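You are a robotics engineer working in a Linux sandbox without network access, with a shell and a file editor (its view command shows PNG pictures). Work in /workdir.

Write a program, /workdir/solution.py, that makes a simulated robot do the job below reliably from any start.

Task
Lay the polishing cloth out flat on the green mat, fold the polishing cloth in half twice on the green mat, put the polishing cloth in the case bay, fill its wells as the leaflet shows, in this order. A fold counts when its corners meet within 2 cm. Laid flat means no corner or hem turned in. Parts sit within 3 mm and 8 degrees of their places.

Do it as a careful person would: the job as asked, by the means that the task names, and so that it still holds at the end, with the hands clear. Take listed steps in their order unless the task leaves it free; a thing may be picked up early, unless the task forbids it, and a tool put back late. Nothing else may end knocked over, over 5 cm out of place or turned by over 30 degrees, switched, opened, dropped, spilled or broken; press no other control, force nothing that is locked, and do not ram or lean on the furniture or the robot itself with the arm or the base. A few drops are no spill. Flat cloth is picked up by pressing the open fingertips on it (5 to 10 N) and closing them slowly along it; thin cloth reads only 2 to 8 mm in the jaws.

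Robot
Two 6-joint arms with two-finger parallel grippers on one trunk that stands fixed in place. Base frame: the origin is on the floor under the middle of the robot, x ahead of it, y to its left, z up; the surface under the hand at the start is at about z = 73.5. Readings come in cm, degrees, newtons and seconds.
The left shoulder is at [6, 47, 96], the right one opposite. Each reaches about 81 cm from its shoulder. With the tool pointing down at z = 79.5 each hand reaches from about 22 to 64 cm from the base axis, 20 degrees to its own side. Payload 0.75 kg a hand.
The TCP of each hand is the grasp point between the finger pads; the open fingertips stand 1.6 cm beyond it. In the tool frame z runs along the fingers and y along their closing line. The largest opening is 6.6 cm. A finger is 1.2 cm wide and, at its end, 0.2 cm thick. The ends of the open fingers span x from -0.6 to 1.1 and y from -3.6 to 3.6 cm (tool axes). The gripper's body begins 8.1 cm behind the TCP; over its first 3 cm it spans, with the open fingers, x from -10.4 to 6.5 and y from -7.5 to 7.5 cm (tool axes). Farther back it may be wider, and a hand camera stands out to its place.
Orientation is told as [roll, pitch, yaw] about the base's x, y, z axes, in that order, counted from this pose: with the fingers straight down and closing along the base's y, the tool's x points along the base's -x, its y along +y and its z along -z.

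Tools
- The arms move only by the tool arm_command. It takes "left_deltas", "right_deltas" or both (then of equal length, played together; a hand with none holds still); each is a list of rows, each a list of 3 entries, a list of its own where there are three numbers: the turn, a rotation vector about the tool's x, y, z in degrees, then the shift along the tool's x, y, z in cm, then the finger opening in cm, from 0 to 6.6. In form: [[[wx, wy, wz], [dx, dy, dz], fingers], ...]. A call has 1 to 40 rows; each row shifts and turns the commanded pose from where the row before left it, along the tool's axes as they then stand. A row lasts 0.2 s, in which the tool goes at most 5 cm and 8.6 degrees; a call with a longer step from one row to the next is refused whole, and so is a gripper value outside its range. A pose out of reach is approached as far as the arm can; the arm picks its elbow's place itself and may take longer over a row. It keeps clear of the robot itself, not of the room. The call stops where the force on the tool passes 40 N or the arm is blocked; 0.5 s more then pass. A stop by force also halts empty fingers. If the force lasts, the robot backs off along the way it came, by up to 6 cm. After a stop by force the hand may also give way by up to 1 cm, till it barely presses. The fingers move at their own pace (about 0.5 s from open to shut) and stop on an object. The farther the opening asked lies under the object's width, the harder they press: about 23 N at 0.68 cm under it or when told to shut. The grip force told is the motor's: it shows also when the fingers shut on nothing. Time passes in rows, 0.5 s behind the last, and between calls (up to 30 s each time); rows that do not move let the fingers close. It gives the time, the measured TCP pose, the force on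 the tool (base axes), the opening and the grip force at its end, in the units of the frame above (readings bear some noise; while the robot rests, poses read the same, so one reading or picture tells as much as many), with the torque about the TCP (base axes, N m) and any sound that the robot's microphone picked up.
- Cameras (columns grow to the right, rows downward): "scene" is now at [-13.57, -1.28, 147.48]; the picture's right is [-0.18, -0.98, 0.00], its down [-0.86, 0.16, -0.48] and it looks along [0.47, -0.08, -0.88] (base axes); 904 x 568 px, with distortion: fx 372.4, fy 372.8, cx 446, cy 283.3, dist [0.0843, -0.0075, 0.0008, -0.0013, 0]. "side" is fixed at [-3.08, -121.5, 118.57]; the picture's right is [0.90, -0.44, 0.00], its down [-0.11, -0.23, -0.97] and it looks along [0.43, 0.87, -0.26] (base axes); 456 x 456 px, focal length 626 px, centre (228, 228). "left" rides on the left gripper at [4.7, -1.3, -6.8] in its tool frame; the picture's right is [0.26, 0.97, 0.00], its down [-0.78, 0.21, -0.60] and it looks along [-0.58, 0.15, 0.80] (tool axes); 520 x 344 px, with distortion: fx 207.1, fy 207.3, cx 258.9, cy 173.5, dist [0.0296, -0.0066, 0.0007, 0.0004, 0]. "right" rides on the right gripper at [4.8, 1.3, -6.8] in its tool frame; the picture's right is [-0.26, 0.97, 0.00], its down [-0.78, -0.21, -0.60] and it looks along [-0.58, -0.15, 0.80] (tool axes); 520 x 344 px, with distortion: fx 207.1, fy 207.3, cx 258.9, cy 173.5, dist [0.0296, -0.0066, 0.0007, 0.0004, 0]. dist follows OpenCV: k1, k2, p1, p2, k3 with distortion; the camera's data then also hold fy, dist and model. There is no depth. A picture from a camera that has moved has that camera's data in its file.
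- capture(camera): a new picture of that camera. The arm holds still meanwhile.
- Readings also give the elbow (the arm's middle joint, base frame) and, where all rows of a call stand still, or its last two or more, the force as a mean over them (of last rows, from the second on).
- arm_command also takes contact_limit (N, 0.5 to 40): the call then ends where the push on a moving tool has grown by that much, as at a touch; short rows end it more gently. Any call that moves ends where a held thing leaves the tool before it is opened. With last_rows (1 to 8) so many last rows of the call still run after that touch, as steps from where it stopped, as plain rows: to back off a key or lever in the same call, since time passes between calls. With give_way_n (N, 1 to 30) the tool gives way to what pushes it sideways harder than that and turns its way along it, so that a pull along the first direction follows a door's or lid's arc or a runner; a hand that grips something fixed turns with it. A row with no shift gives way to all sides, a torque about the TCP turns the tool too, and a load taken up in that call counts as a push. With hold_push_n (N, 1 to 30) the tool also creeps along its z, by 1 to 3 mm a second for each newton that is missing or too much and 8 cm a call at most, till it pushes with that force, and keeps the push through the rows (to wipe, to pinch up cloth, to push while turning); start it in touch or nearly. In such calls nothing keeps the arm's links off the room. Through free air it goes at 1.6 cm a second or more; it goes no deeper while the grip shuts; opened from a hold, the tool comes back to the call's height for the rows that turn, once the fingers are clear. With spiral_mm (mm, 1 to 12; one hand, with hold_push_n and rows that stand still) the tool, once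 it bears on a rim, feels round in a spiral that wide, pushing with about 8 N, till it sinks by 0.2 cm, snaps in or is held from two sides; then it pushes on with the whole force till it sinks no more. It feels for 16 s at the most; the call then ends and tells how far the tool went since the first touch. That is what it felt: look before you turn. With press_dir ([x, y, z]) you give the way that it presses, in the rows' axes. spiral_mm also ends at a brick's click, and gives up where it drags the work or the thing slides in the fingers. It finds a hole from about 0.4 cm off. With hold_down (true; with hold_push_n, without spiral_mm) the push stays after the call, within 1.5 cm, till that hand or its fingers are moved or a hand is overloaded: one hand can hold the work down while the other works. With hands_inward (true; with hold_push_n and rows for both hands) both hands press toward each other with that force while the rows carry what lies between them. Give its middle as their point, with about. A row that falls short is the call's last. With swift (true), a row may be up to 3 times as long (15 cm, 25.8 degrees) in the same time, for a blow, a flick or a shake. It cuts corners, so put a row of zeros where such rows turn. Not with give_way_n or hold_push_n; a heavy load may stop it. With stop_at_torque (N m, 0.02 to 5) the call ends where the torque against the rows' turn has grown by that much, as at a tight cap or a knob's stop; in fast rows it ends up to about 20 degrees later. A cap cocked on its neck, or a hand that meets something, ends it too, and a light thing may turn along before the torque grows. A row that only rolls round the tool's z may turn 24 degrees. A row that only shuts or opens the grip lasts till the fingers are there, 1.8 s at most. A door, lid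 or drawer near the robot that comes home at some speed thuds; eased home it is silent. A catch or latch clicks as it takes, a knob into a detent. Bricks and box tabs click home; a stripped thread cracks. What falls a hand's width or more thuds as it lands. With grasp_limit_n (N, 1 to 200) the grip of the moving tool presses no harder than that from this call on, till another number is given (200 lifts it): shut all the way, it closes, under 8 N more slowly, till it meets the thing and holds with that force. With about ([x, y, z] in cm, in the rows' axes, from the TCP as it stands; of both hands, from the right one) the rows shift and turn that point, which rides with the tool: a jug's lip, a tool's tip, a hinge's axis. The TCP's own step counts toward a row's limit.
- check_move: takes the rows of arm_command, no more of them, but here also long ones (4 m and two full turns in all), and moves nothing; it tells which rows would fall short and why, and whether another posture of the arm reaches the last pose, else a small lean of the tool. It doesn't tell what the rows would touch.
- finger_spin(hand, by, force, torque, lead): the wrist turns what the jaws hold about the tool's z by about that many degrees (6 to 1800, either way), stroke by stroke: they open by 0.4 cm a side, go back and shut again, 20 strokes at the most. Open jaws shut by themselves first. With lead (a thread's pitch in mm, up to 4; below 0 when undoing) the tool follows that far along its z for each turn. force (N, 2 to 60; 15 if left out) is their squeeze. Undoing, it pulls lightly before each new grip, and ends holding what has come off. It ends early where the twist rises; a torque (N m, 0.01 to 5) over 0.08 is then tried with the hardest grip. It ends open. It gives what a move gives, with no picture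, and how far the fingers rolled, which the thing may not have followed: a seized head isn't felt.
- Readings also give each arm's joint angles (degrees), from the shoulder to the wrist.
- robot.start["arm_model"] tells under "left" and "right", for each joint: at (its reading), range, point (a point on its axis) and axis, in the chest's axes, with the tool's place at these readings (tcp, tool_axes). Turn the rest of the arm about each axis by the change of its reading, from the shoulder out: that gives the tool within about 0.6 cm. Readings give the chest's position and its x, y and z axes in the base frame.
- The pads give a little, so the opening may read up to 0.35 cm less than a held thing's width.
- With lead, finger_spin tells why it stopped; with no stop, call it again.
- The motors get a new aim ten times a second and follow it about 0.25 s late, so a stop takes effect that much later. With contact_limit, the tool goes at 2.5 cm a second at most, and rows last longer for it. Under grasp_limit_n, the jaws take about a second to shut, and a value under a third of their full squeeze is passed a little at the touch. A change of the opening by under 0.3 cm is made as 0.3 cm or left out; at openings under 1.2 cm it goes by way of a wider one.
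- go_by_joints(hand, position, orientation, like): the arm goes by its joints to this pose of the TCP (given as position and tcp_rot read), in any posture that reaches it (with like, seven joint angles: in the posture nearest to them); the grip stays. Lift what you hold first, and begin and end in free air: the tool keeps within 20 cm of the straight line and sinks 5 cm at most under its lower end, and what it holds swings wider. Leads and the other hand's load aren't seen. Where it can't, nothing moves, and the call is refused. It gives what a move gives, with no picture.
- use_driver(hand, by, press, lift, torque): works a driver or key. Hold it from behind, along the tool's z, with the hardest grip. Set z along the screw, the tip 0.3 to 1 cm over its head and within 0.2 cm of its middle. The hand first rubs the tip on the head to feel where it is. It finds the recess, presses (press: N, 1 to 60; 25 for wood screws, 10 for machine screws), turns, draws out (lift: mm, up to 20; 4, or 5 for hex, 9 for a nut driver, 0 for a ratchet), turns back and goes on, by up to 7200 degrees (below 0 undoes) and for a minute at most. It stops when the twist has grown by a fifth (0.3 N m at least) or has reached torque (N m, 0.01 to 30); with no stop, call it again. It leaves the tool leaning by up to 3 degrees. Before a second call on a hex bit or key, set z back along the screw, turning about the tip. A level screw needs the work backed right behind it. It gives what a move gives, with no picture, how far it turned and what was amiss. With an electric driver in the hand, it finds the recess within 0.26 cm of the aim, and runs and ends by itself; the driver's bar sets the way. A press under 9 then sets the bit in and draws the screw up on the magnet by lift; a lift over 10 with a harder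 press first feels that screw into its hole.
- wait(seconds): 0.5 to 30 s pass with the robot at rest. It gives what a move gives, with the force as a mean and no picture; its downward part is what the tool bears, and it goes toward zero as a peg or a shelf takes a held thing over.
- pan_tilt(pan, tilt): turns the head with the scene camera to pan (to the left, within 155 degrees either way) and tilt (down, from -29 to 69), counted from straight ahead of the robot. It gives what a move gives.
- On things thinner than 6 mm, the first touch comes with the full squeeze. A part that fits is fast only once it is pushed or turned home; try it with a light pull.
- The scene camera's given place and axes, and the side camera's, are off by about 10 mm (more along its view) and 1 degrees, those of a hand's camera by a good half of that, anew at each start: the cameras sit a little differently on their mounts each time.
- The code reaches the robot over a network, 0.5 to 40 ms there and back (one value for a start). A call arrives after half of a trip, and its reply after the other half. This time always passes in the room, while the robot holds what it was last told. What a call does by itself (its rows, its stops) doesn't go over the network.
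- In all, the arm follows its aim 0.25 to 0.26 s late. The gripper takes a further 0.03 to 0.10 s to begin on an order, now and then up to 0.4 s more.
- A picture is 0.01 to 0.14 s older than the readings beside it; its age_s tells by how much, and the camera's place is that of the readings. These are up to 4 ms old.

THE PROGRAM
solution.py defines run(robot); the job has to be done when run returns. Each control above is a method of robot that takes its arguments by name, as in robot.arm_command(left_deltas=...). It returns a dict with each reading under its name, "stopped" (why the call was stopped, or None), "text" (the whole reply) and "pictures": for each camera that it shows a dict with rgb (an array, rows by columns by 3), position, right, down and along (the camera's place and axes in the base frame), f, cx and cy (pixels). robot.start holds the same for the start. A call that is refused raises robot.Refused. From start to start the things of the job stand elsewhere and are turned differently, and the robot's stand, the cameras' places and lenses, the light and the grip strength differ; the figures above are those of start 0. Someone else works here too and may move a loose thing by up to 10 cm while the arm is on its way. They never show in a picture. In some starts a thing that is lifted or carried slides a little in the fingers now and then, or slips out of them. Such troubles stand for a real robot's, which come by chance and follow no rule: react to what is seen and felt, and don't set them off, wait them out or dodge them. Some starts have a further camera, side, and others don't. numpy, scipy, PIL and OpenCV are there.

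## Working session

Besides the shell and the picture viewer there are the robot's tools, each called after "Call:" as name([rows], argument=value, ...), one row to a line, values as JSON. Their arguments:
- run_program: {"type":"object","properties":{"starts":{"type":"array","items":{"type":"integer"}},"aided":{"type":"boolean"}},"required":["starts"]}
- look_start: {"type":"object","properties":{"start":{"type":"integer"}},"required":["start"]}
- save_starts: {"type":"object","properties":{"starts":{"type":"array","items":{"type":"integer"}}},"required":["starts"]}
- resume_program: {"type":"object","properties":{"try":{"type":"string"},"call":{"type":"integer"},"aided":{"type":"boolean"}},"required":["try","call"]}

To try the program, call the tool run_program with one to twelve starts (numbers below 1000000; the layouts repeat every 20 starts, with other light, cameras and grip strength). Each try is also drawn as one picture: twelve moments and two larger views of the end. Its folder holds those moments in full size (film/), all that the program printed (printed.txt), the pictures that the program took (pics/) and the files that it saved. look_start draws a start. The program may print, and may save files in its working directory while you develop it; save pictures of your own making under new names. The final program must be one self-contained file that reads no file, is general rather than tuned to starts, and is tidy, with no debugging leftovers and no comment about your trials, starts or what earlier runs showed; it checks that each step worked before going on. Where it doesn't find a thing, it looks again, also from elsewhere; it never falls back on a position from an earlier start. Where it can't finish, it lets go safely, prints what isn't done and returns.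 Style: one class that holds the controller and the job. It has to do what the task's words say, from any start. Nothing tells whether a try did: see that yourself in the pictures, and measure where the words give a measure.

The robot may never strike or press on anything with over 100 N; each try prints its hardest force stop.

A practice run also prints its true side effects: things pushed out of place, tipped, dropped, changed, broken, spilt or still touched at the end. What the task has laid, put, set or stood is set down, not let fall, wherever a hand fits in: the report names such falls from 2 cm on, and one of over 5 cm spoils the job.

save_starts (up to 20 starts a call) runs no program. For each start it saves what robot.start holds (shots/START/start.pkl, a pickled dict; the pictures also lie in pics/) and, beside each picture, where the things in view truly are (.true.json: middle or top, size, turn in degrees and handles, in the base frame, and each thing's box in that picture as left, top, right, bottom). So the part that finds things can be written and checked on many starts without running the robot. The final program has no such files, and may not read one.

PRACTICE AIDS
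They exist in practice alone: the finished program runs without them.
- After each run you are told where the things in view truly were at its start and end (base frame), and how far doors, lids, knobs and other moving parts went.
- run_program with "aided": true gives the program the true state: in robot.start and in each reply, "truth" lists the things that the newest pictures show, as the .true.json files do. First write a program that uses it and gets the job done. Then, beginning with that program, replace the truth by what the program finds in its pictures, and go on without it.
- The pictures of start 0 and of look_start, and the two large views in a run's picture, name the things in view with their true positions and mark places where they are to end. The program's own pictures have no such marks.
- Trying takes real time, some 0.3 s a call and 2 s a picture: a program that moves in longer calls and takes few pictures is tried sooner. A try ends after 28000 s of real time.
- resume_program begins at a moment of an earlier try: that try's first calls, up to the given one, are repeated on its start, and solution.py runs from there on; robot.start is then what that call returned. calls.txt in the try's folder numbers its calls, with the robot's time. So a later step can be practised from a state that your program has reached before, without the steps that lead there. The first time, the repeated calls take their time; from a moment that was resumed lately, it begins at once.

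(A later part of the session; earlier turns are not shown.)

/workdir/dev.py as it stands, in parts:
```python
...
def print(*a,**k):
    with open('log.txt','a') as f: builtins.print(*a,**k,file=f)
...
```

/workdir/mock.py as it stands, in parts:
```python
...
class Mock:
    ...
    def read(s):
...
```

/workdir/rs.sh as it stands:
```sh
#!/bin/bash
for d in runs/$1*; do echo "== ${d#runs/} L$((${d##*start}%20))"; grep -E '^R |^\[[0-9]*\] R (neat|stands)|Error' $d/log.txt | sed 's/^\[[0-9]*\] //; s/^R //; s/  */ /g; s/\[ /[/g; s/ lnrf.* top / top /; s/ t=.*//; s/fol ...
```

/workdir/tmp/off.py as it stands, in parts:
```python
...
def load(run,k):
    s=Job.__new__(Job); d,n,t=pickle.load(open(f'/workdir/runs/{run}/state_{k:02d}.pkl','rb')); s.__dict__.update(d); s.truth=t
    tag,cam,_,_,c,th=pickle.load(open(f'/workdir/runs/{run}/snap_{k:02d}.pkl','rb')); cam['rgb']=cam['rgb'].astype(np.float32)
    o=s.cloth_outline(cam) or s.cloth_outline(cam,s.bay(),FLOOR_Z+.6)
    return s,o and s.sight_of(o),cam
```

```bash
cd /workdir && for r in 760 762 764 771 776; do echo == $r; grep -a "^TRUE" runs/114_start$r/log.txt | cut -c1-150; done; ./rs.sh 109 900 | sed 's/ | /\n/g' | grep -ao "fold_again[^#]*\|stow_cloth[^#]*" | cut -c1-80 | head -60
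```

```text
== 760
TRUE strip [[-4.5, -14.8, 0.1], [-4.6, -15.5, 0.6], [10.1, 10.3, 0.1], [10.1, 10.4, 0.3]]
TRUE hung [[-28.5, -12.9, 32.5], [-28.6, -13.0, 33.2], [-31.0, -14.0, 4.4], [-24.2, -15.5, 6.0]] [-27.88 -12.91  32.47] 0.17
TRUE tail [[4.1, -13.5, 6.4], [3.7, -13.8, 6.9], [-16.8, -15.3, 0.1], [-14.9, -16.8, 0.6]] [  4.39 -12.91   6.46] 0.17
TRUE over [[-14.2, -14.2, 3.2], [-14.4, -14.3, 3.8], [-16.8, -15.3, 0.1], [-14.9, -16.8, 0.6]] [-13.8  -13.81   3.14] 0.17
TRUE laid [[-16.6, -13.1, 0.8], [-16.8, -13.3, 1.4], [-17.3, -14.9, 0.1], [-14.9, -16.8, 0.6]] [-16.18 -12.8    0.77] 0.17
TRUE free [[-16.9, -13.2, 0.6], [-17.5, -13.4, 0.7], [-17.3, -14.9, 0.1], [-14.8, -16.8, 0.6]] [-16.57 -13.56   4.52] 2.97
TRUE end [[-16.9, -13.2, 0.6], [-17.5, -13.4, 0.7], [-17.3, -14.9, 0.1], [-14.8, -16.8, 0.6]]
TRUE raised [[-18.0, -13.3, 0.3], [-19.1, -13.3, 0.6], [-18.4, -14.9, 0.1], [-15.0, -16.9, 0.6]]
TRUE bay [[-2.2, -27.1, 0.5], [-1.9, -26.8, 1.2], [-2.7, -27.0, 0.3], [-3.5, -29.3, 0.7]]
== 762
TRUE strip [[-4.0, -15.1, 0.1], [-4.0, -15.6, 0.8], [11.2, 9.6, 0.1], [11.4, 9.8, 0.7]]
TRUE hung [[-28.1, -15.5, 32.0], [-28.0, -15.4, 33.1], [-24.4, -13.5, 3.8], [-23.8, -13.4, 4.6]] [-27.88 -15.06  32.34] 0.12
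TRUE tail [[4.7, -15.7, 7.2], [4.6, -15.9, 8.2], [-16.0, -17.0, 0.2], [-14.8, -17.9, 0.1]] [  4.59 -15.16   7.06] 0.12
TRUE over [[-13.0, -17.3, 3.6], [-12.9, -17.2, 4.6], [-16.0, -17.0, 0.2], [-14.8, -17.9, 0.1]] [-12.95 -16.95   3.1 ] 0.12
TRUE laid [[-15.5, -16.9, 1.2], [-15.4, -16.8, 2.2], [-16.0, -17.0, 0.1], [-14.8, -17.9, 0.1]] [-15.34 -16.55   0.6 ] 0.12
TRUE free [[-16.4, -17.2, 0.2], [-16.5, -17.4, 1.6], [-16.0, -17.0, 0.1], [-14.8, -17.9, 0.1]] [-15.68 -17.14   4.39] 3.04
TRUE end [[-16.4, -17.2, 0.2], [-16.5, -17.4, 1.6], [-16.0, -17.0, 0.1], [-14.8, -17.9, 0.1]]
TRUE raised [[-16.2, -17.8, 0.1], [-16.2, -17.9, 1.3], [-16.3, -17.3, 0.1], [-14.8, -18.0, 0.1]]
TRUE bay [[-2.7, -26.8, 0.3], [-3.1, -27.3, 1.2], [-2.1, -26.4, 0.3], [-0.1, -26.3, 0.3]]
== 764
TRUE strip [[-4.2, -14.8, 0.1], [-4.1, -15.2, 0.9], [8.0, 11.4, 0.1], [8.2, 11.8, 0.1]]
TRUE hung [[-28.2, -11.1, 32.5], [-28.4, -11.3, 33.3], [-25.6, -9.6, 4.5], [-23.4, -11.5, 6.7]] [-28.49  -9.74  32.64] 0.18
TRUE tail [[4.2, -10.2, 6.9], [3.8, -10.5, 7.7], [-16.4, -9.5, 0.1], [-14.4, -11.5, 0.4]] [ 4.28 -9.71  7.14] 0.18
TRUE over [[-13.6, -8.3, 3.6], [-13.8, -8.4, 4.5], [-16.4, -9.5, 0.1], [-14.4, -11.5, 0.4]] [-13.26  -7.58   3.84] 0.15
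TRUE laid [[-15.7, -7.7, 0.5], [-15.9, -7.9, 1.4], [-16.4, -9.6, 0.1], [-14.4, -11.5, 0.4]] [-15.43  -6.94   0.73] 0.15
TRUE free [[-16.3, -7.6, 0.3], [-17.1, -7.3, 0.8], [-16.5, -9.7, 0.1], [-14.4, -11.5, 0.4]] [-16.07  -7.86   4.43] 2.96
TRUE end [[-16.3, -7.6, 0.3], [-17.1, -7.3, 0.8], [-16.5, -9.7, 0.1], [-14.4, -11.5, 0.4]]
TRUE raised [[-17.5, -7.5, 0.2], [-17.7, -7.5, 1.2], [-17.5, -9.8, 0.1], [-14.7, -11.5, 0.4]]
TRUE bay [[0.8, -23.0, 0.7], [-0.7, -25.0, 1.4], [-1.7, -23.2, 0.3], [-2.6, -25.7, 0.6]]
== 771
TRUE strip [[-5.3, -15.2, 0.1], [-6.5, -15.1, 0.4], [11.2, 9.1, 0.1], [11.2, 8.8, 0.2]]
TRUE hung [[-29.3, -16.4, 32.2], [-28.7, -16.0, 35.1], [-27.2, -19.3, 6.3], [-27.1, -19.7, 7.9]] [-28.21 -15.27  32.37] 0.21
TRUE tail [[3.6, -15.6, 7.0], [5.0, -15.5, 10.9], [-13.1, -18.4, 0.1], [-11.7, -19.3, 0.3]] [  4.72 -15.23   7.31] 0.18
TRUE over [[-11.2, -18.6, 3.4], [-8.6, -18.3, 5.7], [-13.1, -18.4, 0.1], [-11.7, -19.3, 0.3]] [ -9.91 -17.93   3.43] 0.18
TRUE laid [[-13.7, -18.0, 0.5], [-11.1, -17.7, 2.8], [-13.2, -18.4, 0.1], [-11.7, -19.3, 0.3]] [-12.42 -17.19   0.47] 0.18
TRUE free [[-13.6, -17.9, 0.2], [-11.5, -18.9, 2.7], [-13.2, -18.4, 0.1], [-11.7, -19.3, 0.3]] [-12.92 -17.95   4.35] 2.99
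TRUE end [[-13.6, -17.9, 0.2], [-11.5, -18.9, 2.7], [-13.2, -18.4, 0.1], [-11.7, -19.3, 0.3]]
TRUE bay [[-13.6, -17.9, 0.2], [-11.5, -18.9, 2.7], [-13.2, -18.4, 0.1], [-11.7, -19.3, 0.3]]
== 776
TRUE strip [[-5.5, -14.2, 0.1], [-4.1, -15.0, 1.8], [9.5, 10.6, 0.1], [9.6, 11.0, 0.5]]
TRUE hung [[-28.5, -14.7, 31.8], [-29.4, -14.9, 34.5], [-31.3, -18.7, 8.1], [-30.5, -19.2, 9.4]] [-28.06 -14.19  32.52] 0.25
TRUE tail [[4.5, -14.2, 6.7], [3.0, -15.1, 8.8], [-13.2, -19.7, 0.8], [-11.6, -19.7, 3.4]] [  4.98 -13.94   7.45] 0.25
TRUE over [[-10.3, -19.7, 3.1], [-11.1, -20.0, 5.8], [-13.3, -19.7, 0.3], [-11.9, -19.8, 2.9]] [ -9.76 -18.99   3.63] 0.25
TRUE laid [[-13.4, -19.2, 0.5], [-14.2, -19.5, 3.1], [-13.3, -19.7, 0.4], [-11.7, -19.6, 3.2]] [-12.85 -18.54   0.96] 0.25
TRUE free [[-14.3, -18.3, 0.1], [-15.0, -19.8, 2.1], [-13.4, -19.6, 0.0], [-11.3, -21.2, 2.7]] [-13.37 -19.03   5.06] 2.97
TRUE end [[-14.3, -18.3, 0.1], [-15.0, -19.8, 2.1], [-13.4, -19.6, 0.0], [-11.3, -21.2, 2.7]]
TRUE raised [[-13.9, -18.4, 0.1], [-13.5, -21.2, 1.2], [-13.4, -19.6, 0.1], [-11.3, -21.1, 2.7]]
TRUE bay [[-13.9, -18.4, 0.1], [-13.7, -21.1, 1.2], [-13.4, -19.6, 0.1], [-11.3, -21.1, 2.7]]
```

```bash
cd /workdir && sed -n '/def fold_once/,$p' src_108/50_fold.py
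```

```text
    def fold_once(self, sight):
        """Lift the flat cloth by the middles of its side hems and lay it down doubled; True if it was laid."""
        if not self.take_sides(sight):
            return False
        left, right = (self.pose(h)[0] for h in HANDS)
        span, centre, across = self.hand_gap(), (left + right) / 2, left - right

        def path(end, span):
            stations = self.ridge_path(end, 90, span, 180, 20)
            return stations[:-1] + [self.ridge_stations(end, 90, span, 1.0)]

        def cost(end):
            effort = min(self.strip_spots(end + vec(13.8, 0, 0), end - vec(1.4, 0, 0), h)[0] for h in HANDS)
            off = abs(end[1] - self.mat[1])
            return min(effort, 200) + off + max(0, off - 3) * 8 + 40 * max(0, 1 - self.room_along(path(end, span + 0.5)))

        end = min((vec(max(self.mat[0] - 16.6, 32), self.mat[1] + y, MAT_Z) for y in (-3.6, -3, -2, -1, 0, 1, 2, 3, 3.6)), key=cost)
        self.trace("strip at %s cost %.0f" % (end - self.mat, cost(end)), [])
        if not self.carry([self.ridge_stations(centre, heading(across), span, z) for z in (8, 17)] + path(end, span)[:1], 1.7):
            return False
        span = self.draw_taut(lambda span: path(end, span)[0], span, span + 6, 1.9)
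        if not (self.holds_all() and self.carry(path(end, span)[1:], 3.5)):
            return False
        self.trace("laid", HANDS)
        self.let_go(*HANDS)
        return True

    def take_strip(self, sight):
        """Pinch the once folded cloth across its middle; gives the heading from its fold to its hems, or None.

        A pinch takes one layer only, so the upper hem is first stroked back to bare the lower one, on which it rides.
        """
        hem, fold = ((self.box_corner(sight, way)["tip"] + self.box_corner(sight, -way)["tip"]) / 2 for way in (45, 135))
        across, far = unit(hem - fold), min(HANDS, key=lambda h: self.strip_spots(hem, fold, h)[0])
        near, spots = OTHER[far], self.strip_spots(hem, fold, far)[1]
        if spots is None:
            return None

        def hover(hand, height, back=0.0, aside=0.0, opening=None):
            point = spots[hand][0] + UP * height - across * back + np.cross(UP, across) * SIDE[hand] * aside
            return {hand: (point, spots[hand][1], opening)}

        self.approach({h: hover(h, 13, 5)[h][:2] for h in HANDS}, OPEN)
        for h in HANDS:
            self.look_placed(h)
        self.trace("far %s scene %s %s" % (far, hem - self.mat, fold - self.mat), [])
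        bare = 0
        for _ in range(3):
            self.play(self.route([{**hover(far, 4, bare + 1.3, 0, 4.6), **hover(near, 7, 3, 11, 4.3)}], 3))
            self.touch_down({far: hover(far, 0, bare + 1.3)[far][:2]})
            self.slide({far: self.pose(far)[0] - across * (1.85 - bare * 0.7)})
            self.lift_off(far)
            self.play(self.route([hover(far, 4, opening=4.3)] * 3, 3))
            camera = self.look(far)
            hem = self.edge_near(camera, hem, across)
            if hem is None:
                return None
            bare = self.bare_band(camera, hem, across)
            self.trace("R bare %.2f" % bare, [])
            if bare > 0.85:
                break
        self.play(self.route([hover(near, 4)] * 3, 3))
        fold = self.edge_near(self.look(near), fold, across)
        if fold is None:
            return None
        spots = self.strip_spots(hem, fold, far)[1] or spots
        self.trace("hem %s fold %s width %.2f" % (hem - self.mat, fold - self.mat, (hem - fold) @ across), [])
        if not self.pinch(spots, 13, 0.2) and self.lenience:
            again = {h: spot for h, spot in spots.items() if not self.holds(h)}
            self.play(self.route([{h: (point + UP * 4, axes, 4.3) for h, (point, axes) in again.items()}] * 3, 3))
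            for h, (point, axes) in again.items():
                edge = self.edge_near(self.look(h), hem if h == far else fold, across)
                if edge is not None:
                    again[h] = (at_height(edge + across * (-0.25 if h == far else 0.75), point[2]), axes)
            if not self.pinch(again, 15, 0.2):
                return None
        both_layers = self.reading[near + "_opening"] > 0.215
        return heading(across) if self.holds_all() and (both_layers or self.lenience) else None

    def fold_again(self, sight):
        """Hang the once folded cloth up by its middle and lay it down with the new fold toward the case."""
        taken = self.take_strip(sight)
        if taken is None:
            return False
        held = {h: self.aim(h) for h in HANDS}
        middle = (held["left"][0] + held["right"][0]) / 2
        self.trace("apart %.1f" % self.hands_apart(held["left"], held["right"]), HANDS)

        def poses(centre, across, z, wish=0):
            rotation, way = turn(UP * (across - taken)), {}
            for h, (point, axes) in held.items():
                point = at_height(centre, MAT_Z + z) + rotation @ at_height(point - middle, 0)
                rolls = sorted(range(-45, 46, 3), key=lambda roll: abs(roll - wish))
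                rolled = (turn(toward(across) * roll) @ rotation @ axes for roll in rolls)
                way[h] = (point, next((axes for axes in rolled if self.reaches(h, point, axes, 1.7)), None), None)
            return way

        def possible(ways):
            return all(all(way[h][1] is not None for h in HANDS) and self.hands_apart(*(way[h][:2] for h in HANDS)) > 1
                       for way in ways)

        def path(end, across):
            return [poses(end + toward(across + 90) * back, across, z, ROLL * share)
                    for back, z, share in ((13, 18.5, 0), (18, 16.5, 0), (10.5, 8.3, 0.5), (5, 3.5, 1), (0, 1.4, 1))]

        def cost(place):
            end, across = place
            square = np.array([end + toward(across) * side + toward(across + 90) * back for side in (-8, 8) for back in (-0.5, 15.2)])
            if np.abs((square - self.mat) @ self.mat_axes)[:, :2].max() > MAT / 2 - 0.2:
                return np.inf
            last = poses(end, across, 1.4, ROLL)
            if not possible([last]) or self.level_spot("right", end + toward(across + 90) * 1.5, across, 0, 10) is None:
                return np.inf
            room = min(self.clearance(*last[h][:2], 3) for h in HANDS)
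            rolls = [rotvec(last[h][1] @ (turn(UP * (across - taken)) @ held[h][1]).T) @ toward(across) for h in HANDS]
            self.rolls = rolls
            return (abs(across) / 5 + (ROLL - min(rolls)) / 6
                    - (end - self.mat) @ vec(0.4, 0.1, 0) + 40 * max(0, 1 - room))

        places = [(self.on_mat(x, y), across) for x in np.arange(-9, 1, 1.5) for y in range(-14, 3, 2) for across in (-15, 0, 15, 30, 45)]
        place = next((place for place in sorted(places, key=cost) if cost(place) < np.inf and possible(path(*place))), None)
        if place is None:
            return False
        ways, hung = path(*place), poses(middle, taken, 17.5)
        self.trace("R square at %s %d cost %.0f rolls %s" % (place[0] - self.mat, place[1], cost(place), np.round(self.rolls)), [])
        if not self.play(self.route([poses(middle, taken, 8), hung], 1.5)):
            return False
        self.across = taken
        self.peek('hung')
        if not (self.play(self.route(ways[:1], 2)) and self.holds_all() and self.play(self.route(ways[1:], 3))):
            return False
        for _ in range(2):
            self.steer({h: ways[-1][h][:2] for h in HANDS})
        self.across = place[1]
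        self.trace("laid", HANDS)
        self.peek('laid')
        self.let_go(*HANDS, opening=1.4, away=toward(place[1] - 90) * 2.3 + UP * 0.8)
        self.fold_heading = place[1] - 90
        return True

    def take_fold(self, sight, bite):
        """Pinch the folded cloth bite deep at the middle of its last fold; gives (that middle, inward), or None.

        A pinch that misses the inner layer has only pulled at the top one, which is then stroked back.
        """
        ends = [self.box_corner(sight, self.fold_heading + way)["tip"] for way in (45, -45)]
        middle, yaw = (ends[0] + ends[1]) / 2, heading(ends[0] - ends[1])
        inward = toward(yaw + 90)
        spot = self.level_spot("right", middle + inward * 0.7, yaw, 0, 10)
        if spot is None:
            return None
        self.approach({"right": (middle + UP * 7, spot[1])}, OPEN)
        middle = self.edge_near(self.look_placed("right"), middle, inward)
        spot = None if middle is None else self.level_spot("right", middle + inward * (bite - 0.6) / 2, yaw, 0, 10)
        if spot is None:
            return None
        self.approach({"right": (spot[0] + UP * 4.5, spot[1])}, bite + 0.6)
        if self.pinch({"right": spot}, 15) and self.reading["right_opening"] > 0.26 - 0.04 * self.lenience:
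            self.grip_turn["right"] = yaw_of(spot[1]) - heading(inward)
            return middle, inward
        self.put_down()
        for hand in HANDS[::-1]:
            stroke = self.stroke_between(hand, *(at_height(middle + inward * inset, MAT_Z) for inset in (9, 10.4)))
            if stroke:
                if hand == "left":
                    self.park("right")
                self.stroke({hand: stroke})
                break
        return None

    def stow_cloth(self, sight, bite):
        """Pinch the folded cloth's last fold and draw it over the case's rim into the bay."""
        if not (self.survey() and self.place_by_case()):
            return False
        hand, case_error = "right", self.arm_errors["right"][-1]
        taken = self.take_fold(sight, bite)
        if taken is None:
            return False
        self.arm_errors[hand].append(case_error)
        tail, stations = taken[0] + taken[1] * 11, []
        for x, y, z in ((4.5, 14, 4.5), (3.5, 7, 4.5), (1.8, 0, 4.5), (1.2, -4, 3), (1, -6.8, 2)):
            point = at_height(self.bay() + vec(x, y, 0), MAT_Z + z)
            while self.leaning(hand, point - UP, None) is None or lean_of(self.leaning(hand, point - UP, None)) > 40:
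                point = point - toward(self.bearing(hand, point)) * 0.5
            tail = point + unit(at_height(tail - point, 0)) * 11
            stations.append({hand: self.held_station(hand, point, heading(tail - point))})
        if not self.carry(stations, 1.5):
            return False
        self.steer({hand: (point, self.aim(hand)[1])})
        self.trace("laid", [hand])
        self.let_go(hand, opening=3)
        self.fold_heading = -90
        return True
```

```bash
cd /workdir && for b in 104 105 106 107 108 109; do for d in runs/${b}_start*; do grep -a "^R \(fold_again\|stow_cloth\)" $d/log.txt | sed -E 's/R (fold_again|stow_cloth) ([A-Za-z]+) ([^ ]+) .*(SP [0-9.]+).*/\1:\2:\4/; s/R (fold_again|stow_cloth) ([A-Za-z]+).*/\1:\2/; s/fold_again/F/; s/stow_cloth/s/; s/SP //; s/True/T/; s/False/f/' | tr '\n' ' '; echo "<- ${d#runs/}"; done; done | grep -v "^<-" | cut -c1-160; python3 - <<'E'
import pickle,glob
t=pickle.load(open(sorted(glob.glob('/workdir/runs/114_start762/snap_*.pkl'))[-1],'rb'))[-1]; print(t)
E
```

```text
F:T s:T <- 104_start540
F:T s:T <- 104_start542
F:T s:T <- 104_start544
F:T s:T <- 104_start546
F:f <- 104_start547
F:T s:T <- 104_start548
F:T s:T <- 104_start550
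F:T s:T <- 104_start552
F:T s:T <- 104_start553
F:T s:T <- 105_start560
F:T s:T <- 105_start562
F:f <- 105_start564
F:f <- 105_start568
F:T s:T <- 105_start570
F:T s:T <- 105_start571
F:f <- 105_start572
F:f <- 105_start573
F:T s:T <- 105_start575
F:f <- 105_start576
F:f <- 105_start578
F:T s:T <- 106_start580
F:T s:T <- 106_start582
F:f <- 106_start584
F:T s:T <- 106_start588
F:T s:T <- 106_start590
F:T s:T <- 106_start591
F:T s:T <- 106_start592
F:T s:T <- 106_start599
F:T:1.44 s:T:0.71 <- 107_start600
F:f <- 107_start603
F:T:4.59 s:T:4.32 <- 107_start605
F:T:1.36 s:T:0.96 <- 107_start606
F:f F:f F:T:1.48 s:T:1.30 <- 107_start609
F:T:2.16 s:T:1.46 <- 107_start611
F:f <- 107_start613
F:f <- 107_start614
F:f <- 107_start617
F:T:2.06 s:f:2.86 s:T:2.81 F:T:2.14 <- 107_start618
F:f <- 109_start660
F:f <- 109_start661
F:T:2.24 s:T:1.59 F:f <- 109_start662
F:f F:f <- 109_start663
F:f F:f F:T:2.37 s:T:1.71 <- 109_start664
F:T:1.92 F:f <- 109_start666
F:T:1.42 s:T:1.12 <- 109_start667
F:f F:f <- 109_start670
F:T:1.40 s:T:0.90 <- 109_start671
{'name': 'polishing cloth', 'centre': [51.3, -21.3, 74.5], 'corners': [[42.9, -16.3, 74.9], [45.7, -29.2, 75.4], [59.8, -26.7, 75.2], [57.3, -13.1, 74.0]], 'top_z': 76.3, 'own_corners': [[43.9, -15.4, 74.0], [43.3, -15.8, 74.0], [42.9, -16.3, 74.9], [45.9, -15.3, 74.0]], 'lies_open': 0.25}
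```

```bash
cd /workdir && cat vw2.py | head -30; ls runs/114_start762; ls runs/114_start76*/side*
```

```text
# python3 vw2.py cols size RUN[:from-to] ... : wide top views with the action that follows
import sys,glob,cv2,numpy as np,re
cols,S=int(sys.argv[1]),int(sys.argv[2]); ims=[]
for r in sys.argv[3:]:
    r,*k=r.split(':')
    for d in sorted(glob.glob(f'runs/{r}*')):
        acts={}; n=None
        for l in open(d+'/log.txt'):
            m=re.search(r'SNAP (\d+)',l)
            if m: n=int(m.group(1))
            elif l.startswith('R ') and n is not None and n not in acts: acts[n]=l.split()[1].split('@')[0]
        tops=sorted(glob.glob(d+'/top_*.png'))
        if k: a,b=k[0].split('-'); tops=tops[int(a):int(b)+1]
        for f in tops:
            i=int(f[-6:-4]); im=cv2.resize(cv2.imread(f)[20:400,70:545],(S*5//4,S),interpolation=cv2.INTER_AREA); cv2.putText(im,d.split('start')[1]+' %d>%s'%(i,acts.get(i,'')),(3,12),0,.42,(0,255,255)); ims.append(im)
ims+=[ims[0]*0]*(-len(ims)%cols); cv2.imwrite('tmp/m.png',np.vstack([np.hstack(ims[i:i+cols]) for i in range(0,len(ims),cols)]))
calls.txt
cu_00.png
cu_01.png
cu_02.png
cu_03.png
cu_04.png
cu_05.png
cu_06.png
cu_07.png
film
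film.png
log.txt
pic_bay09.pkl
pic_left143.pkl
pics
printed.txt
side_hung5.png
snap_00.pkl
snap_01.pkl
snap_02.pkl
snap_03.pkl
snap_04.pkl
snap_05.pkl
snap_06.pkl
snap_07.pkl
snap_08.pkl
solution.py
state_00.pkl
state_01.pkl
state_02.pkl
state_03.pkl
state_04.pkl
state_05.pkl
state_06.pkl
state_07.pkl
state_08.pkl
top_00.png
top_01.png
top_02.png
top_03.png
top_04.png
top_05.png
top_06.png
top_07.png
top_08.png
runs/114_start760/side_hung5.png
runs/114_start762/side_hung5.png
runs/114_start764/side_hung5.png
runs/114_start766/side_hung7.png
runs/114_start767/side_hung5.png
```

```bash
cd /workdir && python3 - <<'E'
import glob,re
for d in sorted(glob.glob('runs/10[5679]_start*')):
    L=open(d+'/log.txt',errors='ignore').read().split('\n'); buf=[]; on=False
    for l in L:
        if l.startswith('R fold_once'): buf=[l.split()[4] if len(l.split())>4 else '']; on=True
        elif on:
            m=re.search(r'\] far (\w)',l)
            if m: buf.append('far='+m.group(1))
            m=re.search(r'R bare ([\d.]+)',l)
            if m: buf.append('b'+m.group(1))
            if '] pinch' in l: buf.append('p('+' '.join(a+b for a,b in re.findall(r'\| (\w) at.*? op (-?[\d.]+)',l))+')')
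            if 'R square at' in l: buf.append('placed')
            if 'STOP' in l: buf.append('STOP')
            if l.startswith('R fold_again'): print(d[5:],' '.join(dict.fromkeys(buf)) if 0 else ' '.join(buf),'=>',l[13:60]); on=False
E
sed -n '/def strip_spots/,/def take_sides/p;/def bare_band/,/^$/p' src_108/50_fold.py | head -90; grep -n "def bare_band" -A22 src_108/*.py | cut -d- -f3- | head -30
```

```text
105_start560 [15.1 far=l b0.80 b1.60 p(l0.23 r0.23) placed STOP => True a232 [15.3 16.1] w1.7 t=236
105_start562 [15.3 far=l b1.35 p(l0.16 r0.25) placed STOP => True a234 [15.4 15.9] w0.9 t=220
105_start564 [15.3 far=l b1.25 STOP p(l0.22 r0.0) p(r0.0) => False a416 [15.9 29.3] w5.3 t=215
105_start568 [15.3 far=l b1.40 STOP p(l0.2 r0.0) STOP p(r0.0) => False a420 [15.9 29.4] w4.2 t=245
105_start570 [15.3 far=l b1.50 p(l0.19 r0.27) placed => True a234 [15.5 15.9] w1.4 t=212
105_start571 [14.9 far=l b0.40 b1.55 p(l0.17 r0.36) placed => True a232 [15.6 16.3] w1.7 t=284
105_start572 [15.1 far=l b1.15 STOP p(l0.19 r0.0) STOP p(r0.0) => False a413 [15.9 29.1] w4.8 t=236
105_start573 [15.3 far=l b1.10 STOP p(l0.18 r0.0) STOP p(r0.0) => False a411 [16.2 27.6] w3.5 t=283
105_start575 [15.3 far=l b0.95 p(l0.16 r0.18) placed => True a227 [15.2 16.7] w2.6 t=289
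105_start576 [15.1 far=l b1.30 STOP STOP p(l0.17 r0.0) STOP STOP p(r0.0) => False a418 [15.7 29.6] w4.7 t=231
105_start578 [15.1 far=l b1.10 STOP p(l0.2 r0.0) p(r0.0) => False a416 [15.5 29.2] w4.1 t=250
106_start580 [15.1 far=l b1.65 p(l0.24 r0.35) placed STOP => True a223 [15.3 15.4] w3.1 t=230
106_start582 [15.4 far=l b1.50 STOP p(l0.2 r0.0) p(r0.23) placed STOP => True a232 [15.9 16.6] w2.2 t=235
106_start584 [15.1 far=l b3.00 p(l0.0 r0.18) p(l0.0) => False a402 [15.9 29.2] w5.0 t=232
106_start588 [15.4 far=l b0.65 b1.20 STOP p(l0.23 r0.38) placed => True a231 [15.3 16.1] w1.3 t=254
106_start590 [15.1 far=l b1.75 p(l0.17 r0.0) p(r0.2) placed => True a218 [15.1 15.1] w1.3 t=251
106_start591 [15. far=l b0.50 b2.20 p(l0.16 r0.37) placed => True a221 [15.2 16. ] w1.4 t=294
106_start592 [15. far=l b1.40 STOP STOP STOP p(l0.0 r0.3) p(l0.33) placed => True a241 [16.1 16.8] w1.9 t=286
106_start599 [15.1 far=l b1.35 p(l0.17 r0.29) placed => True a228 [15.3 15.6] w1.2 t=218
107_start600 a438 far=l b1.40 p(l0.26 r0.26) placed STOP => True 0.26/0.26 a221 [15.1 15.8] SP 1.44 @224 #5
107_start603 a446 far=l b1.55 STOP p(l0.0 r0.29) => False 0.00/0.29 a413 [16.4 28.9]  @419 #9
107_start605 a443 far=l b1.00 p(l0.26 r0.23) placed => True 0.26/0.23 a214 [15.5 15.9] SP 4.59 @395 #8
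107_start606 a446 far=l b1.40 p(l0.27 r0.25) placed => True 0.27/0.25 a233 [15.3 16.1] SP 1.36 @213 #5
107_start609 a449 far=l b1.55 STOP p(l0.24 r0.0) => False 0.24/0.00 a405 [15.1 28.3]  @242 #6
107_start609 a447 far=l b1.25 p(l0.28 r0.18) => False 0.28/0.18 a397 [15.7 27.7]  @390 #9
107_start609 a451 far=l b1.80 p(l0.22 r0.26) placed => True 0.22/0.26 a226 [15.4 15.9] SP 1.48 @606 #1
107_start611 a436 far=l b1.25 STOP p(l0.18 r0.24) placed => True 0.18/0.24 a231 [15.2 15.9] SP 2.16 @285 #7
107_start613 a442 far=l b0.95 p(l0.0 r0.2) => False 0.00/0.20 a407 [15.7 29.1]  @417 #11
107_start614 a443 far=l b1.55 p(l0.22 r0.21) => False 0.22/0.21 a388 [15.5 26.8]  @366 #8
107_start617 a447 far=l b0.75 b1.35 p(l0.15 r0.19) => False 0.15/0.19 a393 [15.8 27.1]  @221 #5
107_start618 a451 far=l b1.00 p(l0.7 r0.22) placed STOP => True 0.70/0.22 a234 [15.3 16. ] SP 2.06 @211 #5
107_start618 a447 far=l b1.40 p(l0.16 r0.26) placed => True 0.16/0.26 a234 [15.5 16.2] SP 2.14 @597 #1
109_start660 a446 far=l b1.40 p(l0.15 r0.26) => False 0.15/0.26 a392 [16.  27.2]  @213 #5
109_start661 a447 far=l b2.00 p(l0.11 r0.22) => False 0.11/0.22 a377 [16.2 26.9]  @330 #9
109_start662 a436 far=l b1.45 p(l0.23 r0.23) placed STOP => True 0.23/0.23 a228 [15.2 15.6] SP 2.24 @223 #5
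109_start662 a441 far=l b0.90 b1.25 STOP p(l0.05 r0.22) => False 0.05/0.22 a406 [15.7 28.5]  @643 #14
109_start663 a451 far=l b2.00 p(l0.19 r0.23) => False 0.19/0.23 a395 [15.7 27.1]  @253 #6
109_start663 a451 far=l b1.55 p(l0.19 r0.19) => False 0.19/0.19 a400 [15.8 27.7]  @564 #12
109_start664 a448 far=l b1.25 p(l0.18 r0.29) => False 0.18/0.29 a376 [16.1 26. ]  @216 #5
109_start664 a447 far=l b1.45 p(l0.18 r0.29) => False 0.18/0.29 a380 [16.2 26.8]  @393 #9
109_start664 a447 far=l b1.25 p(l0.29 r0.29) placed => True 0.29/0.29 a230 [16.1 16.2] SP 2.37 @565 #1
109_start666 a444 far=l b1.70 p(l0.26 r0.22) placed => True 0.26/0.22 a220 [15.1 16.3] SP 1.92 @232 #6
109_start666 a439 far=l b1.20 p(l0.19 r0.26) => False 0.19/0.26 a394 [15.8 26.9]  @523 #13
109_start667 a447 far=r b1.90 p(r0.23 l0.3) placed => True 0.23/0.30 a230 [15.4 16. ] SP 1.42 @214 #5
109_start670 a442 far=l b1.25 p(l0.35 r0.0) => False 0.35/0.00 a418 [15.4 29.1]  @216 #5
109_start670 a436 far=l b1.70 STOP p(l0.0 r0.2) => False 0.00/0.20 a398 [16.3 28.7]  @391 #9
109_start671 a443 far=l b1.40 p(l0.25 r0.25) placed => True 0.25/0.25 a231 [15.6 15.9] SP 1.40 @280 #7
    def bare_band(self, camera, hem, across):
        """How far the upper hem lies back from the lower one: it shows as a faint step from dark to light."""
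        back, aside = np.meshgrid(np.arange(0.2, 3.2, 0.05), np.arange(-1.5, 1.6, 0.1))
        points = hem - across * back[..., None] + np.cross(UP, across) * aside[..., None]
        light = np.log(self.sample(camera["rgb"], self.project(camera, points)) @ vec(1, 0.5, 0) + 5).mean(0)
        steps = light[4:] - light[:-4]
        return back[0, 1 + (steps - np.convolve(steps, np.ones(21) / 21, "same")).argmax()]

    def strip_spots(self, hem, fold, far):
        """Where to take the once folded cloth, with the hand far on the lower hem and the other one near the fold.

        Gives (effort, {hand: spot}); the effort is endless where the hands do not get there together.
        """
        across, near = heading(hem - fold), OTHER[far]
        first = self.level_spot(far, hem - toward(across) * 0.1, across, 0, 0, 1.7)
        options = [(np.inf, None)]
        for skew in (0, 10, 20, 30, 45) if first else ():
            for least in range(18, 43, 4):
                second = self.level_spot(near, fold + toward(across) * 0.62, across - SIDE[near] * skew, least, 0, 1.7)
                apart = self.hands_apart(first, second) if second else 0
                if apart > 2:
                    effort = lean_of(first[1]) + skew + lean_of(second[1]) / 2 + 12 * max(0, 3 - apart) + 8 * (far == "right")
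                    options.append((effort, {far: first, near: second}))
        return min(options, key=lambda option: option[0])

    def take_sides(self, sight):
src_108/50_fold.py:65:    def bare_band(self, camera, hem, across):
        """How far the upper hem lies back from the lower one: it shows as a faint step from dark to light."""
        back, aside = np.meshgrid(np.arange(0.2, 3.2, 0.05), np.arange(-1.5, 1.6, 0.1))
        points = hem - across * back[..., None] + np.cross(UP, across) * aside[..., None]
        light = np.log(self.sample(camera["rgb"], self.project(camera, points)) @ vec(1, 0.5, 0) + 5).mean(0)
        steps = light[4:] - light[:-4]
        return back[0, 1 + (steps - np.convolve(steps, np.ones(21) / 21, "same")).argmax()]

    def ridge_path(self, end, across, span, way, least):
        """The stations that hang a doubled cloth up by its ridge, swing it out and lay it, the ridge at end."""
        return [self.ridge_stations(end - toward(way) * back, across, span, height, least)
                for back, height in ((13, 17), (19, 15.5), (11, 8.3), (5, 3.5), (0, 1.2))]

    def strip_spots(self, hem, fold, far):
        """Where to take the once folded cloth, with the hand far on the lower hem and the other one near the fold.

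        Gives (effort, {hand: spot}); the effort is endless where the hands do not get there together.
        """
        across, near = heading(hem - fold), OTHER[far]
        first = self.level_spot(far, hem - toward(across) * 0.1, across, 0, 0, 1.7)
        options = [(np.inf, None)]
        for skew in (0, 10, 20, 30, 45) if first else ():
            for least in range(18, 43, 4):
```

```bash
cd /workdir && grep -a -n "R bare" -A12 runs/109_start664/log.txt | cut -c1-230 | head -48; grep -a "R bare" -A10 runs/109_start660/log.txt | cut -c1-230; diff src_108/50_fold.py src_111/50_fold.py | head -5; ls -d src_*
```

```text
54:[144] R bare 1.25 t=189.2
55-[146] hem [-3.28  2.96  0.1 ] fold [-17.91   2.47   0.1 ] width 14.64 t=190.9
56-[155] miss [array([-0.02,  0.2 ]), array([-0.18, -0.07])] t=197.7
57-[156] miss [array([0.  , 0.17]), array([-0.21, -0.12])] t=200.0
58-[158] down off [array([-0.  , -0.16,  0.09]), array([0.07, 0.2 , 0.15])] t=203.1 | l at [-3.5  2.8  0.3] lag [-0.3  0.2 -1.7] yaw 2 lean 8 F [-0.8, 0.3, 13.7] op 3.78 gf 2.0 | r at [-17.2   2.7   0.5] lag [-0.1  0.3 -0.8] yaw 2
59-[161] pinch t=206.2 | l at [-3.8  3.4  1.4] lag [ 0.3 -0.5  1.4] yaw 2 lean 7 F [4.5, -5.1, -6.6] op 0.18 gf 25.1 | r at [-17.3   1.7   1.2] lag [0.  0.8 1.7] yaw 2 lean 34 F [3.2, 10.5, -5.4] op 0.29 gf 24.9
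60-[167] SNAP 5 see t=216.5 [[-3.6, 15.9, 0.1], [-3.8, -9.9, 0.1], [-3.6, -10.1, 0.5], [-3.8, 15.3, 0.3]] top 77.0 open 0.43
61-    area 376 sides 16.1 26.0 over -0.3 | [ -3.2 -10.1] y138 a87 b0.3 r12,15 d0.0 | [-3.5 15.8] y-133 a93 b0.3 r15,27 d0.2 | [-17.9  -9.2] y39 a98 b0.2 r13,8 d0.4 | [-18.5  15.4] y-41 a85 b0.5 r30,16 d0.7
62-R fold_again False 0.18/0.29 a376 [16.1 26. ]  @216 #5
63-R unfold-strip
64-[177] miss [array([-0.01,  0.01]), array([-0.12, -0.17])] t=227.6
65-[181] slid 3.8,16/3.8,16 3.7,14/3.6,16 1.2,12/1.4,12 0.5,10  t=231.5 | l at [-8.2 11.   0.3] lag [-2.8 -0.7 -1.5] yaw -37 lean 2 F [13.2, -5.1, 9.1] op 0.0 gf 18.8 | r at [-7.9 -5.4  0.3] lag [-2.9  1.4 -1. ] yaw 49 lean 5 F [1
66-[195] miss [array([-0.03, -0.  ]), array([ 0.05, -0.06])] t=252.7
--
97:[289] R bare 1.45 t=367.0
98-[291] hem [-4.18  2.81  0.1 ] fold [-18.92   2.77   0.1 ] width 14.73 t=368.8
99-[300] miss [array([-0.09,  0.05]), array([-0.2 , -0.21])] t=375.9
100-[301] miss [array([-0.11,  0.07]), array([0.03, 0.16])] t=378.2
101-[301] down off [array([ 0.11, -0.07,  0.1 ]), array([-0.03, -0.16,  0.  ])] t=378.2 | l at [-4.3  2.7  0.2] lag [ 0.5 -0.  -1.7] yaw 0 lean 4 F [-14.1, 14.7, 18.6] op 3.67 gf 0.0 | r at [-18.3   2.6   0.3] lag [ 0.1 -0.1 -1.7]
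102-[304] pinch t=382.1 | l at [-4.8  3.4  1.5] lag [ 0.4 -0.6  1.3] yaw 0 lean 3 F [15.2, -16.2, -6.0] op 0.18 gf 25.5 | r at [-18.5   2.2   1.9] lag [0.2 0.6 1. ] yaw 0 lean 26 F [2.6, 8.1, -6.1] op 0.29 gf 11.1
103-[310] SNAP 9 see t=392.6 [[-3.9, 15.1, 0.8], [-5.9, -9.4, 0.1], [-6.4, -11.3, 0.4], [-3.0, 13.8, 0.1]] top 77.8 open 0.44
104-    area 380 sides 16.2 26.8 over 1.9 | [-3.4 15.2] y-133 a94 b0.4 r16,6 d0.4 | [ -6.2 -11.4] y124 a100 b0.2 r7,15 d0.5 | [-20.5  -9.1] y33 a97 b0.4 r10,28 d0.6 | [-17.9  15.7] y-49 a87 b0.5 r29,17 d0.6
105-R fold_again False 0.18/0.29 a380 [16.2 26.8]  @393 #9
106-R unfold-strip
107-[320] miss [array([-0.08,  0.18]), array([-0.24, -0.37])] t=403.7
108-[324] slid 3.7,14/3.7,16 3.5,11/3.4,14 0.6,7/1.5,10 0.2,7  t=407.5 | l at [-8.3 10.3  0.3] lag [-1.7 -1.1 -1.3] yaw -39 lean 2 F [12.3, -3.2, 6.8] op 0.0 gf 18.2 | r at [-11.   -6.6   0.2] lag [-2.4  0.5 -1.7] yaw 52 lean 3 F 
109-[338] miss [array([-0.09,  0.09]), array([-0.25, -0.17])] t=422.3
--
140:[429] R bare 1.25 t=534.6
141-[431] hem [-3.19  3.03  0.1 ] fold [-17.86   2.91   0.1 ] width 14.67 t=536.4
142-[439] miss [array([-0.07,  0.14]), array([-0.04,  0.11])] t=542.5
143-[439] down off [array([ 0.07, -0.14,  0.06]), array([ 0.04, -0.11,  0.12])] t=542.5 | l at [-3.3  2.9  0.2] lag [-0.3 -0.  -1.2] yaw 1 lean 8 F [-17.1, 18.3, 14.3] op 3.67 gf 0.2 | r at [-17.2   2.8   0.5] lag [-0.1 -0.3 -1.6]
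144-[442] pinch t=545.8 | l at [-3.8  3.1  1.5] lag [ 0.4 -0.1  1.3] yaw -0 lean 7 F [13.6, -15.0, -6.1] op 0.29 gf 3.1 | r at [-17.1   2.5   1.8] lag [-0.1  0.4  1.1] yaw 1 lean 34 F [4.3, 15.0, -6.8] op 0.29 gf 16.1
145-[442] apart 3.7 t=545.8 | l at [-3.8  3.1  1.5] lag [ 0.4 -0.1  1.3] yaw -0 lean 7 F [13.6, -15.0, -6.1] op 0.29 gf 3.1 | r at [-17.1   2.5   1.8] lag [-0.1  0.4  1.1] yaw 1 lean 34 F [4.3, 15.0, -6.8] op 0.29 gf 16.1
146-[442] R square at [-7.52  1.93  0.  ] 0 cost 10 rolls [-9. 15.] t=545.8
147-[447] laid t=556.5 | l at [-0.5  1.6  1.4] lag [0.2 0.1 0.2] yaw 0 lean 12 F [0.6, -0.7, 1.2] op 0.29 gf 3.6 | r at [-14.3   1.9   1.4] lag [-0.   0.3  0.7] yaw -5 lean 37 F [4.5, 11.6, -7.4] op 0.29 gf 16.2
148-  [449] TEXT left hand out of reach, approached as far as the arm can: row 2 (row 2: joint 2 at its end (1 is at the shoulder); short by 0.6 cm and 0.0 degrees)
149-[452] SNAP 13 see t=565.1 [[-0.6, 15.1, 0.4], [-1.8, 14.7, 0.1], [-2.8, 14.7, 0.1], [-0.5, 15.0, 0.6]] top 76.3 open 0.26
150-    area 230 sides 16.1 16.2 over -2.4 | [-0.4 15.2] y-134 a91 b0.3 r16,8 d0.1 | [1.  1.7] y141 a103 b0.4 r6,13 d0.8 | [-14.    0.3] y47 a106 b0.3 r8,15 d0.8 | [-14.7  15.1] y-55 a112 b0.2 r6,16 d1.0
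151-R fold_again True 0.29/0.29 a230 [16.1 16.2] SP 2.37 @565 #13
152-square along [ 0.8 -0.4 -1.4  0.9] out [ 0.2 -0.2 -0.2  0.1]
[144] R bare 1.40 t=183.0
[146] hem [-3.66  0.48  0.1 ] fold [-18.19  -0.18   0.1 ] width 14.54 t=184.7
[155] miss [array([-0.12, -0.02]), array([-0.11, -0.45])] t=191.2
[156] miss [array([-0.14,  0.04]), array([ 0.16, -0.04])] t=193.6
[156] down off [array([ 0.14, -0.04,  0.08]), array([-0.16,  0.04,  0.11])] t=193.6 | l at [-3.7  0.4  0.2] lag [-0.1  0.2 -1.4] yaw 3 lean 0 F [-13.5, 13.5, 17.1] op 3.63 gf 0.1 | r at [-17.7  -0.1   0.4] lag [-0.4 -0.1 -1. ] yaw
[159] pinch t=197.3 | l at [-4.3  0.6  1.2] lag [ 0.4 -0.2  1.5] yaw 2 lean 1 F [0.7, -0.2, -4.4] op 0.15 gf 29.1 | r at [-17.5  -0.6   1.4] lag [-0.   0.5  1.6] yaw 3 lean 26 F [5.5, 12.1, -5.2] op 0.26 gf 28.8
[165] SNAP 5 see t=212.7 [[-4.2, 13.7, 0.1], [-3.9, -12.3, 0.1], [-4.1, -13.5, 0.7], [-4.3, 13.3, 0.3]] top 76.8 open 0.45
    area 392 sides 16.0 27.2 over 0.3 | [ -3.6 -13.5] y134 a92 b0.2 r29,16 d0.2 | [-4.  13.8] y-131 a90 b0.4 r16,29 d0.3 | [-18.9  12.7] y-39 a93 b0.4 r30,15 d0.4 | [-18.5 -13.3] y41 a85 b0.6 r16,18 d0.8
R fold_again False 0.15/0.26 a392 [16.  27.2]  @213 #5
R unfold-strip
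[174] miss [array([-0.02, -0.17]), array([-0.02, -0.07])] t=223.0
84c84
<         first = self.level_spot(far, hem - toward(across) * 0.1, across, 0, 0, 1.7)
---
>         first = self.level_spot(far, hem - toward(across) * 0.22, across, 0, 0, 1.7)
142a143,168
src_079
src_086
src_090
src_093
src_095
src_096
src_102
src_103
src_104
src_105
src_106
src_106b
src_107
src_108
src_111
src_112
src_113
```

```bash
cd /workdir && cat runs/109_start664/solution.py; sed -n 138,172p src_111/50_fold.py; ls -la --time-style=full-iso src_108/50_fold.py src_111/50_fold.py runs/108_start*/solution.py runs/109_start660/solution.py runs/110_start*/solution.py | cut -c30- | sed -n '1,2p;12,15p;26,30p'; for d in runs/108_start* runs/110_start*; do echo $d $(grep -a "^R \(fold_again\|stow_cloth\|bare\)" $d/log.txt | cut -c3-70| tr '\n' '|'); done | cut -c1-260
```

```text
exec(open('/workdir/tmp/exp_d.py').read().split('class Y')[0])
class Z(X):
    LIMIT=640
    met=0
    def draw_back(s,sight): print('R back'); return super().draw_back(sight)
    def corners_meet(s):
        s.met+=1; return super().corners_meet() and not (START in (662,668) and s.met==1 and s.robot.clock<400)
    def survey(s,held=None,crooked=None):
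        r=super().survey(held,crooked)
        todo=[n for n in PARTS if n not in s.seated]
        if s.done and STEPS[2] in s.done and todo and todo[0]==list(PARTS)[START%7] and not held and not crooked and START%2==0: s.hidden=s.places.pop(todo[0],None)
        return r
    def look_round(s,name):
        r=super().look_round(name); h=getattr(s,'hidden',None); print('R round',name,r,r and h and (s.places[name][0]-h[0]).round(1)); return r
def run(robot):
    s=Dev(robot); s.__class__=Z
    try: s.run()
    except Timeout: print('R timeout')
    except Exception: print(traceback.format_exc())
    finally: s.held=None; s.look_away()
            return False
        self.trace("laid", HANDS)
        self.let_go(*HANDS)
        return True

    def grip_pleat(self, hand, point, axes, across):
        """Let go of a raised pleat and take it anew at point, just over the mat, which gets all its layers.

        The other hand holds the pleat's other end meanwhile, and leans away as far as this one needs.
        """
        other, (held, turned) = OTHER[hand], self.aim(OTHER[hand])
        options = (turn(across * roll * SIDE[hand]) @ turn(np.cross(across, UP) * lean) @ turned for lean, roll in
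                   sorted(product(range(0, 21, 4), range(0, 37, 6)), key=lambda option: option[0] + 1.5 * option[1]))
        away = next((option for option in options if self.reaches(other, held, option, 1.5)
                     and min(self.hands_apart((held, option), (point + UP * z, axes)) for z in (0, 4)) > 1.5), None)
        if away is None:
            return False
        start = at_height(self.aim(hand)[0], point[2])
        self.play(self.route([{other: (held, away, None), hand: (start + UP * 1.2, axes, None)}], 1))
        self.grip({hand: [1.5, 3, 4, 4]})
        self.play(self.route([{hand: (p + UP * 4, axes, None)} for p in (start, point, point)], 1.5))
        self.peek("open")
        for height in (3, 2.2, 1.4, 0.9, 0.5, 0.45):
            self.steer({hand: (point + UP * height, axes)})
        self.trace("pleat off %s away %.0f" % (self.pose(hand)[0] - point, norm(rotvec(away @ turned.T))), HANDS)
        self.grip({hand: [0, 0]})
        self.move(hand, point + UP * 2.6, axes, step=0.8, rest=1)
        self.trace("pinch", HANDS)
        self.peek("regrip")
        return self.holds_all()

    def take_strip(self, sight):
        """Take the once folded cloth across its middle; gives (that middle, the heading from fold to hems), or None.

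        A pinch takes one layer only, so the upper hem is first stroked back to bare the lower one. Pinching that
0 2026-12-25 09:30:13.874370710 +0000 runs/108_start620/solution.py
0 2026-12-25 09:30:09.810666496 +0000 runs/108_start621/solution.py
0 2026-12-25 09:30:08.497964250 +0000 runs/108_start646/solution.py
7 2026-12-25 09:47:21.281853102 +0000 runs/109_start660/solution.py
7 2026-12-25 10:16:06.241436846 +0000 runs/110_start680/solution.py
7 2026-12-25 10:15:27.974762637 +0000 runs/110_start682/solution.py
8 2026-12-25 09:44:01.658430370 +0000 src_108/50_fold.py
7 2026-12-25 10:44:26.090009467 +0000 src_111/50_fold.py
runs/108_start620
runs/108_start621
runs/108_start622
runs/108_start624
runs/108_start625
runs/108_start626
runs/108_start628
runs/108_start630
runs/108_start636
runs/108_start638
runs/108_start640
runs/108_start646
runs/110_start680 fold_again True 0.13/0.20 a264 [16.8 19.8] SP 13.82 @232 #6|
runs/110_start682 fold_again True 0.21/0.30 a229 [15.6 15.6] SP 1.53 @262 #6|
runs/110_start684 fold_again False 0.00/0.26 a404 [16.9 28.7] @195 #5|
runs/110_start686
runs/110_start687 fold_again True 0.18/0.26 a261 [17. 21.8] SP 16.88 @202 #5|
runs/110_start690 fold_again True 0.16/0.19 a150 [10.1 16.4] SP 2.44 @255 #5|
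runs/110_start691 fold_again False 0.00/0.21 a408 [16.3 28.9] @210 #5|
runs/110_start692
runs/110_start696 fold_again False 0.00/0.22 a411 [15.5 29.7] @294 #8|
runs/110_start697
runs/110_start698 fold_again False 0.00/0.19 a409 [16.4 29. ] @195 #5|
runs/110_start699 fold_again False 0.96 a410 [16.4 29.3] @233 #5|
```

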